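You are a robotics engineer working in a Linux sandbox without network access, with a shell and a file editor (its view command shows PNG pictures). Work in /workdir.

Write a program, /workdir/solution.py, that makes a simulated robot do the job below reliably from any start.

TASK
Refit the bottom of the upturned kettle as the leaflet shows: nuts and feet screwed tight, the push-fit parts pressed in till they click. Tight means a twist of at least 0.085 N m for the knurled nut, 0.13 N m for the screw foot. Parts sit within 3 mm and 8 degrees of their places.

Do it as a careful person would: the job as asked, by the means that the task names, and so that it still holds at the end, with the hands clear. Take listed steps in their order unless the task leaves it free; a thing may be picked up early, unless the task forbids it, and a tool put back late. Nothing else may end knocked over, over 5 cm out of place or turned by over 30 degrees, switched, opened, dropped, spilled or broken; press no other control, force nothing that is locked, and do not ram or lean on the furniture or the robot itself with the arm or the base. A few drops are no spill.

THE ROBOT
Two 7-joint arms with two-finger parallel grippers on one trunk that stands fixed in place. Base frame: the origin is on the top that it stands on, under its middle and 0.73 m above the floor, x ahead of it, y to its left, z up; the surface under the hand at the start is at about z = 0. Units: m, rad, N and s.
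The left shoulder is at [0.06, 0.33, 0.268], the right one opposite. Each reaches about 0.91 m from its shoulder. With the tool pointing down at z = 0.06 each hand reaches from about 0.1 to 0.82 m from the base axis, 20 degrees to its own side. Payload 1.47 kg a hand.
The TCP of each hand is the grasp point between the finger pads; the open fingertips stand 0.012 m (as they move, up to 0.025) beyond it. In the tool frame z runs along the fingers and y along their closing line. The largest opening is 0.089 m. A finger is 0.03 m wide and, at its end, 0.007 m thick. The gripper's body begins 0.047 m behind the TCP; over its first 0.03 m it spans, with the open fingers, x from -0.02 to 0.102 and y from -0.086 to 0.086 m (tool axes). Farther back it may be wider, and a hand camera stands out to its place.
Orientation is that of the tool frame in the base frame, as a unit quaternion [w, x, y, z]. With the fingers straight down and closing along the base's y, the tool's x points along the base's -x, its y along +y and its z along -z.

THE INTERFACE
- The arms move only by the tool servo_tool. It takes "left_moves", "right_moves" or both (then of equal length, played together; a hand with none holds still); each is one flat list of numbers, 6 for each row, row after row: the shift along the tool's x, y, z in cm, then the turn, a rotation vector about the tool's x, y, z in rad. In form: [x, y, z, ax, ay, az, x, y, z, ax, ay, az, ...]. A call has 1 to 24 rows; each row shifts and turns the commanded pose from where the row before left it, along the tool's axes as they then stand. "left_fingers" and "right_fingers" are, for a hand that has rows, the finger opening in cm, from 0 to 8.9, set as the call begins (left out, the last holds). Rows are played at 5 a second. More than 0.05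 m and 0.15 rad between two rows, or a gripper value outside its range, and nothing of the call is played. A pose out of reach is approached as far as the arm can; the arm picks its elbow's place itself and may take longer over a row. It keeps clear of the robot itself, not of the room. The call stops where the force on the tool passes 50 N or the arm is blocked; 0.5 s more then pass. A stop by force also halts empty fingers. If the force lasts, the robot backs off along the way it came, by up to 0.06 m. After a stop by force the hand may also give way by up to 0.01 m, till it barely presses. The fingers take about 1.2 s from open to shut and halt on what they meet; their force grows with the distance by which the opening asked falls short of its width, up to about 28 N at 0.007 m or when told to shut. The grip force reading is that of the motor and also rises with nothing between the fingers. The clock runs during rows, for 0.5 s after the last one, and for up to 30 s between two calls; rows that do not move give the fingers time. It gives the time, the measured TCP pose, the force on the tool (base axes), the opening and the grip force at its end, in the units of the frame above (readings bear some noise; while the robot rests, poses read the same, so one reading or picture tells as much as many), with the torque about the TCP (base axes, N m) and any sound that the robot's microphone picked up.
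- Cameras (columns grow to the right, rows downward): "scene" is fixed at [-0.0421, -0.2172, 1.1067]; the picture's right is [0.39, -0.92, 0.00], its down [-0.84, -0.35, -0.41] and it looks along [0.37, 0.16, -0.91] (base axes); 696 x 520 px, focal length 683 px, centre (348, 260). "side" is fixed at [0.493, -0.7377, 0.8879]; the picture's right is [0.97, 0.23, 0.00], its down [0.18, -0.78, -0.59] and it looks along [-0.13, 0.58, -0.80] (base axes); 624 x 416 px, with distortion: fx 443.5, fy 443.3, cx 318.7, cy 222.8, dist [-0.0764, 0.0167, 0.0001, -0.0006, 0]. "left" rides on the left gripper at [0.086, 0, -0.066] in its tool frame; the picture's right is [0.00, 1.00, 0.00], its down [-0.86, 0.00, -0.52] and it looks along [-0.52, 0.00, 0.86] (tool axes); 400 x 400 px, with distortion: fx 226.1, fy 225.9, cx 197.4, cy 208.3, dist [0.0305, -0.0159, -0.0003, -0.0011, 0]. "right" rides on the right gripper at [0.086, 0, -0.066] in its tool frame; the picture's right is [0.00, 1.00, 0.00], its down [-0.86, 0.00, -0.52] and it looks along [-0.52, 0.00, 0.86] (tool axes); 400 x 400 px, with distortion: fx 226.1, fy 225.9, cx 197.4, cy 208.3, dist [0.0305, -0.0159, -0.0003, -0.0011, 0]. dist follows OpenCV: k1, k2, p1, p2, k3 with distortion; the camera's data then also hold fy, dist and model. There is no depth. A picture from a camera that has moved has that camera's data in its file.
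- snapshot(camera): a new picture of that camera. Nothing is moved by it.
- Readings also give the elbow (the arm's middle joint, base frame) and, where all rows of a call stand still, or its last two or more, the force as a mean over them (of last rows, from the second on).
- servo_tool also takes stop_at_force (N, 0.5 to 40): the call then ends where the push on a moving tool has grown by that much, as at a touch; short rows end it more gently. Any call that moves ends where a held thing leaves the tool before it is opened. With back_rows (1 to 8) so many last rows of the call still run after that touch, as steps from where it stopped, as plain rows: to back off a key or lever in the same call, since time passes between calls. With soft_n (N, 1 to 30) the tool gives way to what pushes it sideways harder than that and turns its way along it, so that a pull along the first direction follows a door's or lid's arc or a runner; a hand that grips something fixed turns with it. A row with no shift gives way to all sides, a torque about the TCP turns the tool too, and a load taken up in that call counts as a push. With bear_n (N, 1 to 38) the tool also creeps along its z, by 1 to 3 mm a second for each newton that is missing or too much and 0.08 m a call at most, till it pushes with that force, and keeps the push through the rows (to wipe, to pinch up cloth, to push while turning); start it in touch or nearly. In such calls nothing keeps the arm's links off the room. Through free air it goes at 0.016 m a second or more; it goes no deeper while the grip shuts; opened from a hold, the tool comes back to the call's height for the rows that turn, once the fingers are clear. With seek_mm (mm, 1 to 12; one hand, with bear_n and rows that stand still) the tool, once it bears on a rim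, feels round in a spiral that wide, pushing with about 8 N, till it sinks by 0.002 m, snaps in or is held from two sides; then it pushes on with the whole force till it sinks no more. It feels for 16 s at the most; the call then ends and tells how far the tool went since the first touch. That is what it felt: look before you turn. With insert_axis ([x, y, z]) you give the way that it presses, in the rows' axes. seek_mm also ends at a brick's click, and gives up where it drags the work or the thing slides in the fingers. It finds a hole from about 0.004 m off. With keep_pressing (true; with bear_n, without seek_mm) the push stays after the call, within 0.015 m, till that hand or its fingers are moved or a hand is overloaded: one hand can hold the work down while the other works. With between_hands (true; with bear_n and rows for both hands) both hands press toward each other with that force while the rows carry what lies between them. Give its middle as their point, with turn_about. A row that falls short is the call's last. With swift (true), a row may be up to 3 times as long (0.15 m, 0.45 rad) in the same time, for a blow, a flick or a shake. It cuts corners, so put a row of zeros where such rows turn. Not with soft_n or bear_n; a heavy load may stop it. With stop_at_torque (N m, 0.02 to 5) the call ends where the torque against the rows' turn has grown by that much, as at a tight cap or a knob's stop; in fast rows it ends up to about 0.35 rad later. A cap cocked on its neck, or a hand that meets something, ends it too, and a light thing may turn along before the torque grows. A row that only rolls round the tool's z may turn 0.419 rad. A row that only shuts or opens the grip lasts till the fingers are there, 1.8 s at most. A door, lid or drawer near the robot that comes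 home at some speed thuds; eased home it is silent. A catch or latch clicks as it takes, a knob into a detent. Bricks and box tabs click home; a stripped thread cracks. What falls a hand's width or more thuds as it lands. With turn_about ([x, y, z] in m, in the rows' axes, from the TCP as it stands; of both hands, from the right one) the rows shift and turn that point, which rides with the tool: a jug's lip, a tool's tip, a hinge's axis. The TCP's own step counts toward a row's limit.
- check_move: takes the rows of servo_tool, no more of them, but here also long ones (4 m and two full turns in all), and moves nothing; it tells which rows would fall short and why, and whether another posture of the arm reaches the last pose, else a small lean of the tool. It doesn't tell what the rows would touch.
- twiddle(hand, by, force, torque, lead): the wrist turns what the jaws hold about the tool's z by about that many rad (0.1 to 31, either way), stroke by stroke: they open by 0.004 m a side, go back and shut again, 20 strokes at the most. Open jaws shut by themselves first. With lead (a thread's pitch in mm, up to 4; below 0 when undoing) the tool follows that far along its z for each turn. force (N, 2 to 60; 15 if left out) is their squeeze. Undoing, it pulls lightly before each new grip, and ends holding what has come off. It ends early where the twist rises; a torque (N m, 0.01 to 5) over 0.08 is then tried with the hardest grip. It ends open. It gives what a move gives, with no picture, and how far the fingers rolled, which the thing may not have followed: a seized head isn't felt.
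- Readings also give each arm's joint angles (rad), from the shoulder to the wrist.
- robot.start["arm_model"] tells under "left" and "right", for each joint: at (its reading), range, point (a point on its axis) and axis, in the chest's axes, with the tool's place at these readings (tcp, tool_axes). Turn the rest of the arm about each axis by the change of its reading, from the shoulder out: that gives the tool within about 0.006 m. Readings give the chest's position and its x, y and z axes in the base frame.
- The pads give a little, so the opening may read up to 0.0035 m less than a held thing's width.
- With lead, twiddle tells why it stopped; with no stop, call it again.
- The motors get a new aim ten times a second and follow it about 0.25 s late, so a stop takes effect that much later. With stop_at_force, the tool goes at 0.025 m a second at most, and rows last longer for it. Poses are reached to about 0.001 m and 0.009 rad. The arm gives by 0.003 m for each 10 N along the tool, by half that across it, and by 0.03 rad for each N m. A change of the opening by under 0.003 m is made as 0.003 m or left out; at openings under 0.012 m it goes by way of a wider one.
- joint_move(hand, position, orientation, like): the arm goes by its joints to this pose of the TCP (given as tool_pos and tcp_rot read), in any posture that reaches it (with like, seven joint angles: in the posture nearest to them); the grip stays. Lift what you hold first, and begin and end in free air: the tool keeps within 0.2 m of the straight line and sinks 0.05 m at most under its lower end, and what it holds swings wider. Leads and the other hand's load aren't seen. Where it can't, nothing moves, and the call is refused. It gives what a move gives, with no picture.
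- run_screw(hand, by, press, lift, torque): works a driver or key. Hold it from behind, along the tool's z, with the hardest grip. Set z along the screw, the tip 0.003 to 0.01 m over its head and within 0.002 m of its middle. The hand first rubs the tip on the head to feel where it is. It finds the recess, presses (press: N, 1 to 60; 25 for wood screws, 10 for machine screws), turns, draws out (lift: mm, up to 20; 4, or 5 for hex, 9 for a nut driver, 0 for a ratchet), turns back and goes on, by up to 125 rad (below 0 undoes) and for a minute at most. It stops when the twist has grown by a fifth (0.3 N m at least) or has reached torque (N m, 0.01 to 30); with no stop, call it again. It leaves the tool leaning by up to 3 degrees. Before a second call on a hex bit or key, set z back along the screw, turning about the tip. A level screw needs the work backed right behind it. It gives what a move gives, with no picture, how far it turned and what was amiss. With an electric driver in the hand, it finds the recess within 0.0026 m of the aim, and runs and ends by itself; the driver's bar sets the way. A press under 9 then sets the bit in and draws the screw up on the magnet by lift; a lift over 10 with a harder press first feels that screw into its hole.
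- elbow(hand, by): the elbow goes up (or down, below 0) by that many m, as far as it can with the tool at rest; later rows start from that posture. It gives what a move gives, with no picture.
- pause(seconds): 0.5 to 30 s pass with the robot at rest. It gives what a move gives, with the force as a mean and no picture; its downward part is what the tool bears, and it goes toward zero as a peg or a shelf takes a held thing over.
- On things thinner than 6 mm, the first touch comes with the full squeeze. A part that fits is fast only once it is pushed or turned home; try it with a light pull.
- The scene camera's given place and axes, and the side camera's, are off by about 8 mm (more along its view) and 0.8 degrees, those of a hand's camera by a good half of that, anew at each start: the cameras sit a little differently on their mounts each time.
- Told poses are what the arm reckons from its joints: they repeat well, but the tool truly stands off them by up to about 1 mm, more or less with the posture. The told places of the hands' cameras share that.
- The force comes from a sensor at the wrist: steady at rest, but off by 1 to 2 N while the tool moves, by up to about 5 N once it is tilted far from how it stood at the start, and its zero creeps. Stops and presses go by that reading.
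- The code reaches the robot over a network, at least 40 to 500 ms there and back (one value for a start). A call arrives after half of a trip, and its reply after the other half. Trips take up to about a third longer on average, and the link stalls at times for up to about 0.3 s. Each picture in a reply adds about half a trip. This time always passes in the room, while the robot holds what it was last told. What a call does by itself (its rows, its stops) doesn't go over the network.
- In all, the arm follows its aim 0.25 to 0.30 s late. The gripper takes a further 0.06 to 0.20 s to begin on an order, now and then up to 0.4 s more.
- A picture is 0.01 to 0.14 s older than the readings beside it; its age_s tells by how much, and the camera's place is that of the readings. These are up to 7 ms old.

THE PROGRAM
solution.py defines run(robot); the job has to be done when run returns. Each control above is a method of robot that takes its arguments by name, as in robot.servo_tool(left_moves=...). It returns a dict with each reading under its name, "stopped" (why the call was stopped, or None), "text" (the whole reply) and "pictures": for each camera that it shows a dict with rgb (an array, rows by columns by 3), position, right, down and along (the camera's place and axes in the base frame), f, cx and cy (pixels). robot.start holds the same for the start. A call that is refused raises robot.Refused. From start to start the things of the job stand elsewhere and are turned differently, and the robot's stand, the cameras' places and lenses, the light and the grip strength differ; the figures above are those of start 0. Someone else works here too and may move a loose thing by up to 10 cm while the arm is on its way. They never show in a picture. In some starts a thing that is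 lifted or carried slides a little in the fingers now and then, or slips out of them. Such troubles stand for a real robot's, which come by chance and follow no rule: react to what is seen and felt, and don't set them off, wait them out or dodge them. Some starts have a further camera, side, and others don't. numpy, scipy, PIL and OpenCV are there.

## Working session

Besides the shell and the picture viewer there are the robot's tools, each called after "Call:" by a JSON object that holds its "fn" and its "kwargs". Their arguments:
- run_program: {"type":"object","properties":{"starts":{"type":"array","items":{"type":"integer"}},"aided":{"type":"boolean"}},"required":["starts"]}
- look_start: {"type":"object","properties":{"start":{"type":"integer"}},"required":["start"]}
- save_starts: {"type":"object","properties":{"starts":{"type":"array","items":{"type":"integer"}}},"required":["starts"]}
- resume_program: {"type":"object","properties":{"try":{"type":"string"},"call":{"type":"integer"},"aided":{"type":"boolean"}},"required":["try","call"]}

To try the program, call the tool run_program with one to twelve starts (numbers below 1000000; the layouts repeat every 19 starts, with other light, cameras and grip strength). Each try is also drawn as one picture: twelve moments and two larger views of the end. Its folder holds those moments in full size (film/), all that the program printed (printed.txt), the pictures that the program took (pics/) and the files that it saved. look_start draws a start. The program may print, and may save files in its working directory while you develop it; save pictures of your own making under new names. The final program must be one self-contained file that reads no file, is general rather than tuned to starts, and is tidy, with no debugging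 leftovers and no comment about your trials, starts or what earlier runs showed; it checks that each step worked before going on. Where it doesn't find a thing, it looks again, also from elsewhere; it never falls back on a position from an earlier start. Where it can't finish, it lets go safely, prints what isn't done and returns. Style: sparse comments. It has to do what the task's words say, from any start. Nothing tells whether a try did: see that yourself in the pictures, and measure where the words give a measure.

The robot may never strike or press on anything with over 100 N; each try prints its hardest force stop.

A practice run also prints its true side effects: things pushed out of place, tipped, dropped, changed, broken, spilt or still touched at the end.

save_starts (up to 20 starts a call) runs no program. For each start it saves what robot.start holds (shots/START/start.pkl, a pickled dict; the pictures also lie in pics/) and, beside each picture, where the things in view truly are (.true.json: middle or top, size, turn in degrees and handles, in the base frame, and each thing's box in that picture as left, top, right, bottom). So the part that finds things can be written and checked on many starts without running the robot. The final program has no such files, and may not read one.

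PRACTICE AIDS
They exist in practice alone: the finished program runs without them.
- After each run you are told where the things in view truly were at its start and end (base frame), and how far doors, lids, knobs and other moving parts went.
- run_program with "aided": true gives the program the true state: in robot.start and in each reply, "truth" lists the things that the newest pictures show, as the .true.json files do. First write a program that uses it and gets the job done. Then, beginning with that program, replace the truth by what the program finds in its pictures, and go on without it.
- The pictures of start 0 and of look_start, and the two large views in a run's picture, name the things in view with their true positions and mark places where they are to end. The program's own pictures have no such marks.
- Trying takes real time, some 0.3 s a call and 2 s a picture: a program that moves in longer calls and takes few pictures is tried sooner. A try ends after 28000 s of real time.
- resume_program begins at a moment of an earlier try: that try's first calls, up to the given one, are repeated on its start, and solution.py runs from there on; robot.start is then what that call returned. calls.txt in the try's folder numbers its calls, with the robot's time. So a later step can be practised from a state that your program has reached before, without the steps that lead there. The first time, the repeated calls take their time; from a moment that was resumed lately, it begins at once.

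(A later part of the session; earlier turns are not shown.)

View /tmp/m_scene_0.png

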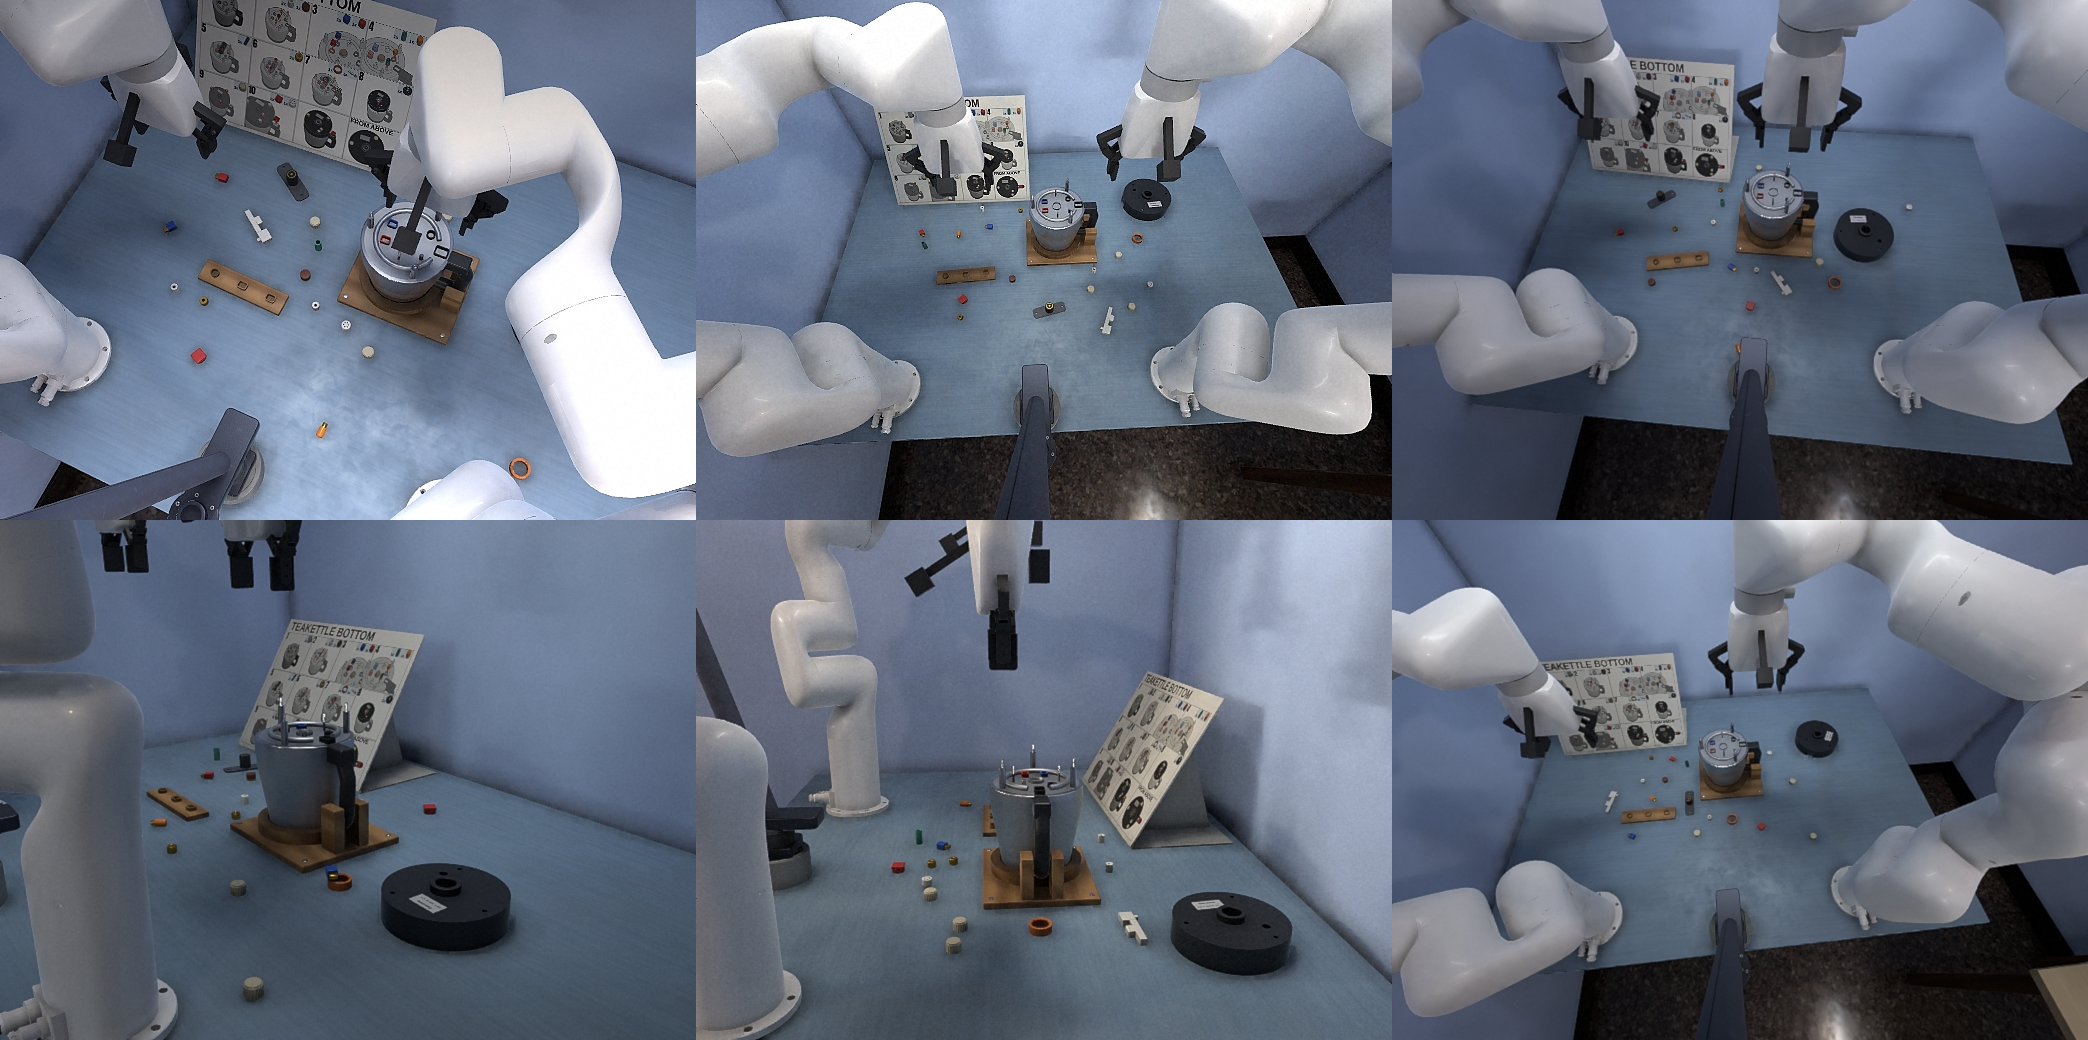

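View /tmp/m_scene_6.png

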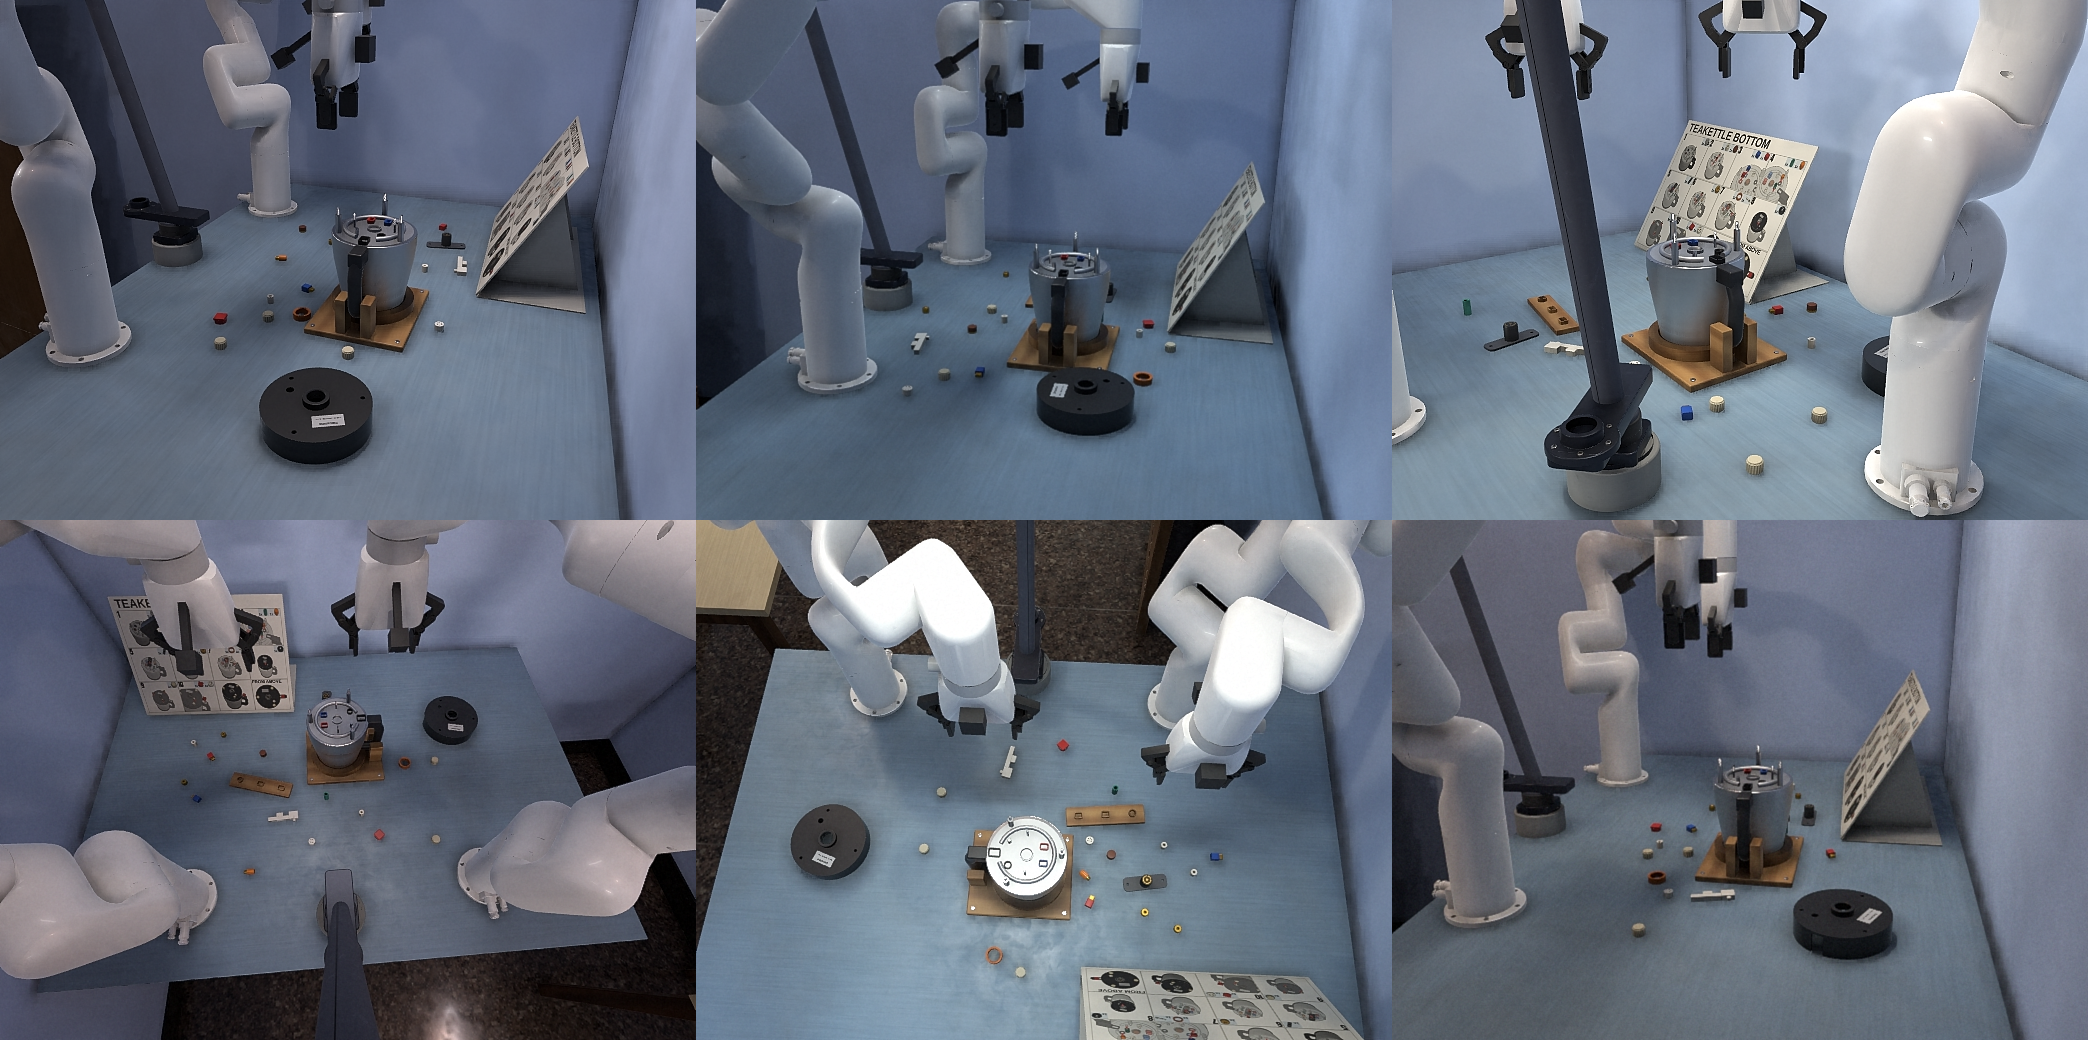

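View /tmp/m_scene_12.png

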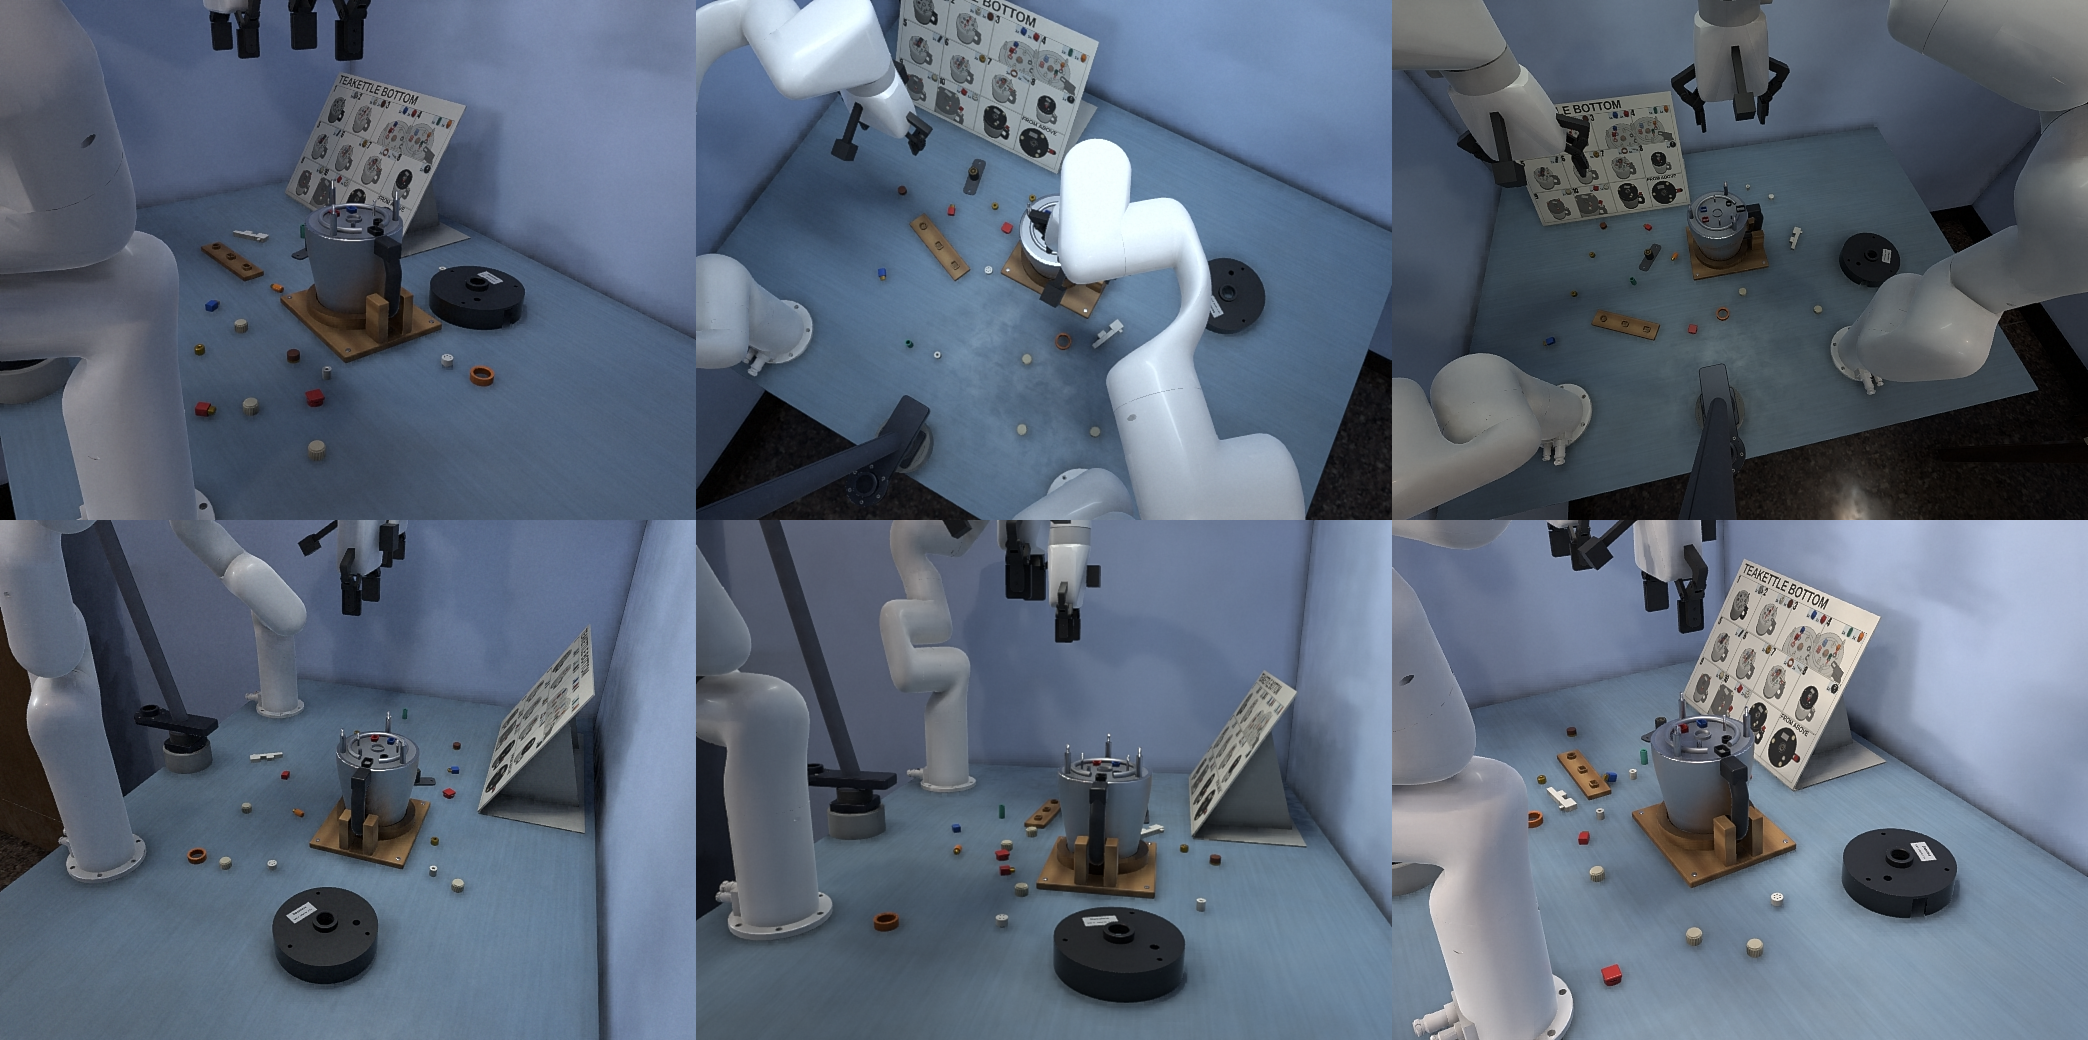

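```bash
mkdir -p /workdir/dev && cd /workdir && cat > dev/geo.py <<'E'
import numpy as np, cv2, json, pickle
def K(p): return np.array([[p['f'],0,p['cx']],[0,p.get('fy',p['f']),p['cy']],[0,0,1.]])
def Rc(p): return np.array([p['right'],p['down'],p['along']],float).T
def ray(p,uv):
    uv=np.asarray(uv,float).reshape(-1,1,2)
    n=cv2.undistortPoints(uv,K(p),np.asarray(p.get('dist',np.zeros(5)),float)).reshape(-1,2)
    d=np.c_[n,np.ones(len(n))]@Rc(p).T
    return d/np.linalg.norm(d,axis=1,keepdims=True)
def proj(p,X):
    X=(np.asarray(X,float).reshape(-1,3)-np.asarray(p['position']))@Rc(p)
    return cv2.projectPoints(X,np.zeros(3),np.zeros(3),K(p),np.asarray(p.get('dist',np.zeros(5)),float))[0].reshape(-1,2)
def onz(p,uv,z):
    d=ray(p,uv);o=np.asarray(p['position']);return o+d*((z-o[2])/d[:,2:3])
def tri(obs):
    A=np.zeros((3,3));b=np.zeros(3)
    for p,uv in obs:
        d=ray(p,uv)[0];M=np.eye(3)-np.outer(d,d);A+=M;b+=M@np.asarray(p['position'])
    X=np.linalg.solve(A,b)
    return X,[float(np.linalg.norm(proj(p,X)[0]-uv)) for p,uv in obs]
E
cd dev && python3 -c "
from geo import *
s=pickle.load(open('../shots/0/start.pkl','rb'))['pictures']
print(onz(s['side'],[[415,218]],0.0), onz(s['scene'],[[195,110],[400,170]],0.0))
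print(tri([(s['side'],np.array([499,42.])),(s['left'],np.array([336,420.]))]))
print(tri([(s['side'],np.array([513,116.])),(s['scene'],np.array([437,18.]))]))
print(onz(s['left'],[[78,240],[307,234]],0.0))
print(tri([(s['side'],np.array([338,188.])),(s['right'],np.array([225,185.]))]))
"

```

```text
[[ 5.77654165e-01 -2.78486596e-02 -1.11022302e-16]] [[ 0.59088407  0.3750409   0.        ]
 [ 0.61914295 -0.04525836  0.        ]]
(array([0.71622707, 0.40606798, 0.26864918]), [5.187147999120073, 11.429513546124545])
(array([ 0.68531833, -0.05055055,  0.35466636]), [9.893484452069917, 12.432874665282364])
[[ 5.87531638e-01 -7.97909256e-02  5.55111512e-17]
 [ 5.70039022e-01  4.46284120e-01  5.55111512e-17]]
(array([ 0.39347478, -0.11907002,  0.17048762]), [0.8548501610264347, 1.4705905038700107])
```

```bash
cd /workdir && cat > dev/lib0.py <<'E'
import numpy as np, cv2, pickle, time
from scipy.spatial.transform import Rotation as Rot
CAM_P=np.array([0.086,0,-0.066])
CAM_R=np.array([[0,1,0],[-0.8556,0,-0.5176],[-0.5176,0,0.8556]]).T
DOWN=np.diag([-1.,1,-1])
def rz(a): return Rot.from_rotvec([0,0,a]).as_matrix()
def ry(a): return Rot.from_rotvec([0,a,0]).as_matrix()
def rx(a): return Rot.from_rotvec([a,0,0]).as_matrix()
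class Bot:
    def __init__(s,robot): s.r=robot; s.last=robot.start; s.n=0
    def pose(s,h):
        q=s.last[h+'_tcp_rot']
        return np.array(s.last[h+'_tool_pos'],float),Rot.from_quat([q[1],q[2],q[3],q[0]]).as_matrix()
    def call(s,name,**k):
        t=time.time()
        r=getattr(s.r,name)(**k)
        if 'left_tool_pos' in r: s.last=r
        s.dt=time.time()-t
        return r
    def rows(s,h,way,step=0.045,turn=0.14):
        p,R=s.pose(h); out=[]
        for p1,R1 in way:
            p1=np.array(p1,float)
            rv=Rot.from_matrix(R.T@R1).as_rotvec()
            n=max(1,int(np.ceil(max(np.linalg.norm(p1-p)/step,np.linalg.norm(rv)/turn))))
            d=(p1-p)/n
            for i in range(n):
                out.append(list(100*R.T@d)+list(rv/n)); R=R@Rot.from_rotvec(rv/n).as_matrix()
            p=p1
        return out
    def go(s,h,way,fingers=None,step=0.045,turn=0.14,**k):
        rows=s.rows(h,way,step,turn)
        for i in range(0,len(rows),24):
            a={h+'_moves':[float(x) for r in rows[i:i+24] for x in r]}
            if fingers is not None: a[h+'_fingers']=fingers
            r=s.call('servo_tool',**a,**k)
            if r['stopped']: print('STOP',r['stopped']); break
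        return r
    def cam_to(s,h,c,Rt,**k):
        return s.go(h,[(np.array(c)-Rt@CAM_P,Rt)],**k)
    def snap(s,cam,name=None):
        r=s.call('snapshot',camera=cam); p=r['pictures'][cam]
        if name: 
            d=dict(p); d['state']={k:v for k,v in s.last.items() if k not in('pictures','text')}
            pickle.dump(d,open(name+'.pkl','wb')); cv2.imwrite(name+'.png',p['rgb'][:,:,::-1])
        return p
E
cat dev/lib0.py > solution.py; cat >> solution.py <<'E'
def run(robot):
    b=Bot(robot)
    n=np.array([-0.91,0,0.41]); up=np.array([0.41,0,0.91])
    Rt=ry(-0.6)@DOWN
    print((Rt@CAM_R)[:,2])
    i=0
    for v in (0.25,0.15,0.07):
        for y in (0.29,0.18,0.07):
            P=np.array([0.59,y,0])+up*v
            r=b.cam_to('left',P+n*0.17,Rt)
            print(b.dt,list(r.get('pictures',{})), r['text'] if i==0 else '')
            print(b.pose('left')[0],P+n*0.17-Rt@CAM_P)
            b.snap('left',f'leaf{i}'); print('snap',b.dt); i+=1
    b.go('left',[([0.3,0.25,0.3],DOWN)])
    # kettle
    c=np.array([0.42,-0.1,0.17])
    for j,(yaw,d) in enumerate([(0,0.25),(0,0.17),(0.8,0.17),(1.57,0.17),(-0.8,0.17)]):
        R=rz(yaw)@ry(0.3)@DOWN
        a=(R@CAM_R)[:,2]
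        b.cam_to('right',c-a*d,R)
        print(b.pose('right')[0])
        b.snap('right',f'ket{j}')
E
```

```text
(no output)
```

Call:
{"fn": "run_program", "kwargs": {"starts": [0], "aided": true}}

```text
start 0: the program ran to its end; ended at 29 s after 29 calls; force stops 0; side effects: none; picture: runs/002_start0/film.png
truly, at the start (base frame, m): thermal cut-out middle [0.341, 0.034, 0.007], turned 96.0 degrees; kettle control middle [0.505, 0.136, 0.015], turned -36.0 degrees; ceramic spacer middle [0.23, 0.23, 0.007], turned 144.0 degrees; ceramic spacer middle [0.296, -0.007, 0.007], turned 106.0 degrees; steam pipe middle [0.4, 0.036, 0.013], turned -5.0 degrees; coupler seal middle [0.18, -0.408, 0.006], turned -16.0 degrees; bottom cover middle [0.434, -0.388, 0.022], turned 106.0 degrees; knurled nut middle [0.601, -0.087, 0.006], turned -82.0 degrees; knurled nut middle [0.229, 0.173, 0.006], turned 2.0 degrees; red link middle [0.459, 0.261, 0.006], turned 6.0 degrees; blue link middle [0.329, 0.298, 0.006], turned 57.0 degrees; pilot light middle [0.111, -0.103, 0.006], turned 177.0 degrees; switch arm middle [0.394, 0.155, 0.005], turned -126.0 degrees; switch paddle middle [0.14, 0.134, 0.006], turned 155.0 degrees; screw foot middle [0.442, 0.061, 0.007], turned 136.0 degrees; screw foot middle [0.546, -0.153, 0.007], turned -35.0 degrees
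truly, at the end (base frame, m): thermal cut-out middle [0.341, 0.034, 0.007], turned 96.0 degrees; kettle control middle [0.505, 0.136, 0.015], turned -36.0 degrees; ceramic spacer middle [0.23, 0.23, 0.007], turned 144.0 degrees; ceramic spacer middle [0.296, -0.007, 0.007], turned 106.0 degrees; steam pipe middle [0.4, 0.036, 0.013], turned -5.0 degrees; coupler seal middle [0.18, -0.408, 0.006], turned -16.0 degrees; bottom cover middle [0.434, -0.388, 0.022], turned 106.0 degrees; knurled nut middle [0.601, -0.087, 0.006], turned -82.0 degrees; knurled nut middle [0.229, 0.173, 0.006], turned 2.0 degrees; red link middle [0.459, 0.261, 0.006], turned 6.0 degrees; blue link middle [0.329, 0.298, 0.006], turned 57.0 degrees; pilot light middle [0.111, -0.103, 0.006], turned 177.0 degrees; switch arm middle [0.394, 0.155, 0.005], turned -126.0 degrees; switch paddle middle [0.14, 0.134, 0.006], turned 155.0 degrees; screw foot middle [0.442, 0.061, 0.007], turned 136.0 degrees; screw foot middle [0.546, -0.153, 0.007], turned -35.0 degrees
[ 0.91030181  0.         -0.41389821]
1.302863359451294 [] time_s: 2.2
left_tool_pos: [0.6462, 0.2906, 0.2914]
left_tcp_rot: [0.294, 0.001, 0.956, 0.0]
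left_ft_force: [-0.7, -0.1, 0.5]
left_torque: [0.01, -0.06, 0.01]
left_gripper_width: 0.0888
left_gripper_force: 0.1
left_joint angles: [0.38, -0.002, -0.307, 2.107, -0.096, 0.442, -2.998]
left_elbow: [0.112, 0.3261, 0.5609]
right_tool_pos: [0.361, -0.1517, 0.3563]
right_tcp_rot: [0.0, 0.0, 1.0, 0.0]
right_ft_force: [0.0, 0.0, -0.1]
right_torque: [0.0, 0.0, 0.0]
right_gripper_width: 0.0888
right_gripper_force: 0.1
right_joint angles: [1.012, -0.466, -0.361, 2.086, -0.161, 1.497, -2.442]
right_elbow: [0.0289, -0.414, 0.552]
left joints allow a turn about the tool's z of: [0.0, -5.934]
chest position: [0.0001, 0.0001, 0.2681]
chest axes: [[1.0, 0.0, 0.0], [0.0, 1.0, 0.0], [0.0, 0.0, 1.0]]
[0.6462 0.2906 0.2914] [0.64604527 0.29       0.2912871 ]
snap 0.46686530113220215
0.7686667442321777 [] 
[0.6464 0.1793 0.2915] [0.64604527 0.18       0.2912871 ]
snap 0.5363821983337402
0.7474243640899658 [] 
[0.6456 0.0706 0.2911] [0.64604527 0.07       0.2912871 ]
snap 0.5579395294189453
1.5506315231323242 [] 
[0.606  0.2901 0.1999] [0.60504527 0.29       0.2002871 ]
snap 0.49065232276916504
0.7554097175598145 [] 
[0.6056 0.1798 0.2004] [0.60504527 0.18       0.2002871 ]
snap 0.5061423778533936
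0.7719502449035645 [] 
[0.6049 0.0705 0.2011] [0.60504527 0.07       0.2002871 ]
snap 0.768561840057373
1.1519052982330322 [] 
[0.572  0.2894 0.1258] [0.57224527 0.29       0.1274871 ]
snap 0.45966339111328125
0.7473282814025879 [] 
[0.5722 0.1798 0.1279] [0.57224527 0.18       0.1274871 ]
snap 0.46673083305358887
0.7513971328735352 [] 
[0.5725 0.0697 0.1283] [0.57224527 0.07       0.1274871 ]
snap 0.4591026306152344
STOP stopped in row 8 (left hand): the arm was blocked (forearm on something outside); the commanded pose is now the measured one
[ 0.4233 -0.1003  0.324 ]
[ 0.4409 -0.0998  0.2462]
[ 0.435  -0.0843  0.2475]
[ 0.42   -0.0785  0.2454]
[ 0.435  -0.116   0.2466]
```

```bash
cd /workdir; ls runs/002_start0 runs/002_start0/*/ | head -100; cat runs/002_start0/calls.txt | cut -c1-200
```

```text
runs/002_start0:
calls.txt
film
film.png
ket0.pkl
ket0.png
ket1.pkl
ket1.png
ket2.pkl
ket2.png
ket3.pkl
ket3.png
ket4.pkl
ket4.png
leaf0.pkl
leaf0.png
leaf1.pkl
leaf1.png
leaf2.pkl
leaf2.png
leaf3.pkl
leaf3.png
leaf4.pkl
leaf4.png
leaf5.pkl
leaf5.png
leaf6.pkl
leaf6.png
leaf7.pkl
leaf7.png
leaf8.pkl
leaf8.png
pics
printed.txt
solution.py

runs/002_start0/film/:
00_0s.png
01_5s.png
02_5s.png
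03_10s.png
04_10s.png
05_15s.png
06_15s.png
07_22s.png
08_22s.png
09_28s.png
10_28s.png
11_29s.png

runs/002_start0/pics/:
000_left.json
000_left.png
000_right.json
000_right.png
000_scene.json
000_scene.png
000_side.json
000_side.png
002_left.json
002_left.png
004_left.json
004_left.png
006_left.json
006_left.png
009_left.json
009_left.png
011_left.json
011_left.png
014_left.json
014_left.png
016_left.json
016_left.png
018_left.json
018_left.png
020_left.json
020_left.png
024_right.json
024_right.png
026_right.json
026_right.png
029_right.json
029_right.png
031_right.json
031_right.png
034_right.json
034_right.png
1 2.2 s servo_tool
2 2.3 s snapshot
3 3.6 s servo_tool
4 3.7 s snapshot
5 5.0 s servo_tool
6 5.1 s snapshot
7 7.3 s servo_tool
8 7.4 s snapshot
9 8.7 s servo_tool
10 8.9 s snapshot
11 10.2 s servo_tool
12 10.3 s snapshot
13 12.4 s servo_tool
14 12.5 s snapshot
15 13.8 s servo_tool
16 13.9 s snapshot
17 15.2 s servo_tool
18 15.3 s snapshot
19 17.4 s servo_tool
20 18.6 s servo_tool
21 18.7 s snapshot
22 19.8 s servo_tool
23 19.9 s snapshot
24 22.0 s servo_tool
25 22.1 s snapshot
26 24.1 s servo_tool
27 24.2 s snapshot
28 28.4 s servo_tool
29 28.6 s snapshot
```

View /workdir/runs/002_start0/film.png

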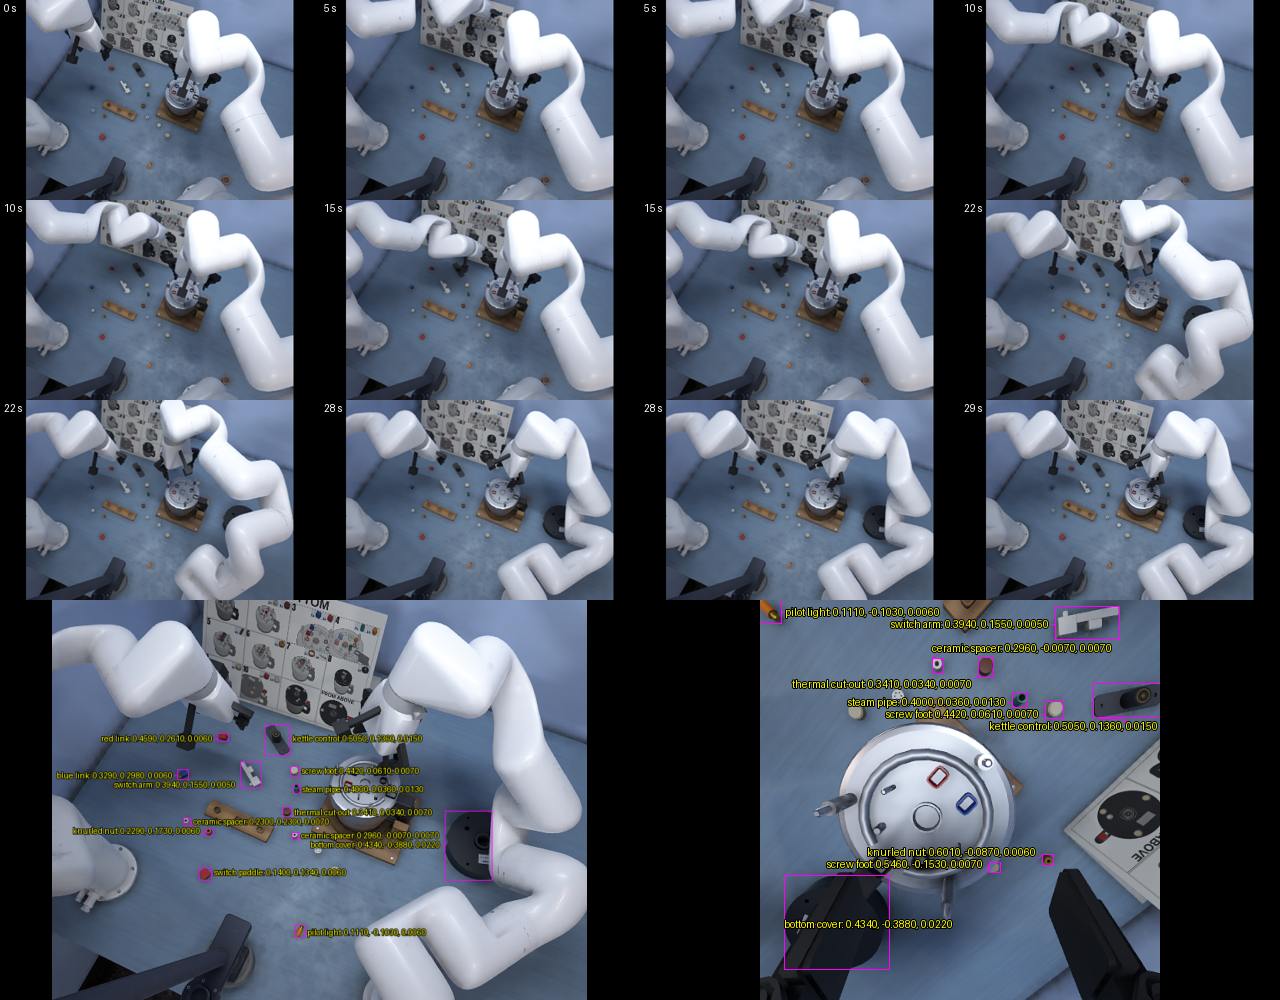

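```bash
cd /workdir/runs/002_start0 && python3 -c "
import cv2,numpy as np
ims=[cv2.imread(f'leaf{i}.png')[::-1,::-1] for i in range(9)]
cv2.imwrite('/tmp/a.png',cv2.resize(np.vstack([np.hstack(ims[i:i+3]) for i in (0,3,6)]),None,fx=1.5,fy=1.5,interpolation=cv2.INTER_CUBIC))
ims=[cv2.imread(f'ket{i}.png') for i in range(5)]
cv2.imwrite('/tmp/b.png',cv2.resize(np.vstack([np.hstack(ims[1:3]),np.hstack(ims[3:5])]),None,fx=2,fy=2,interpolation=cv2.INTER_CUBIC))
"
```

```text
(no output)
```

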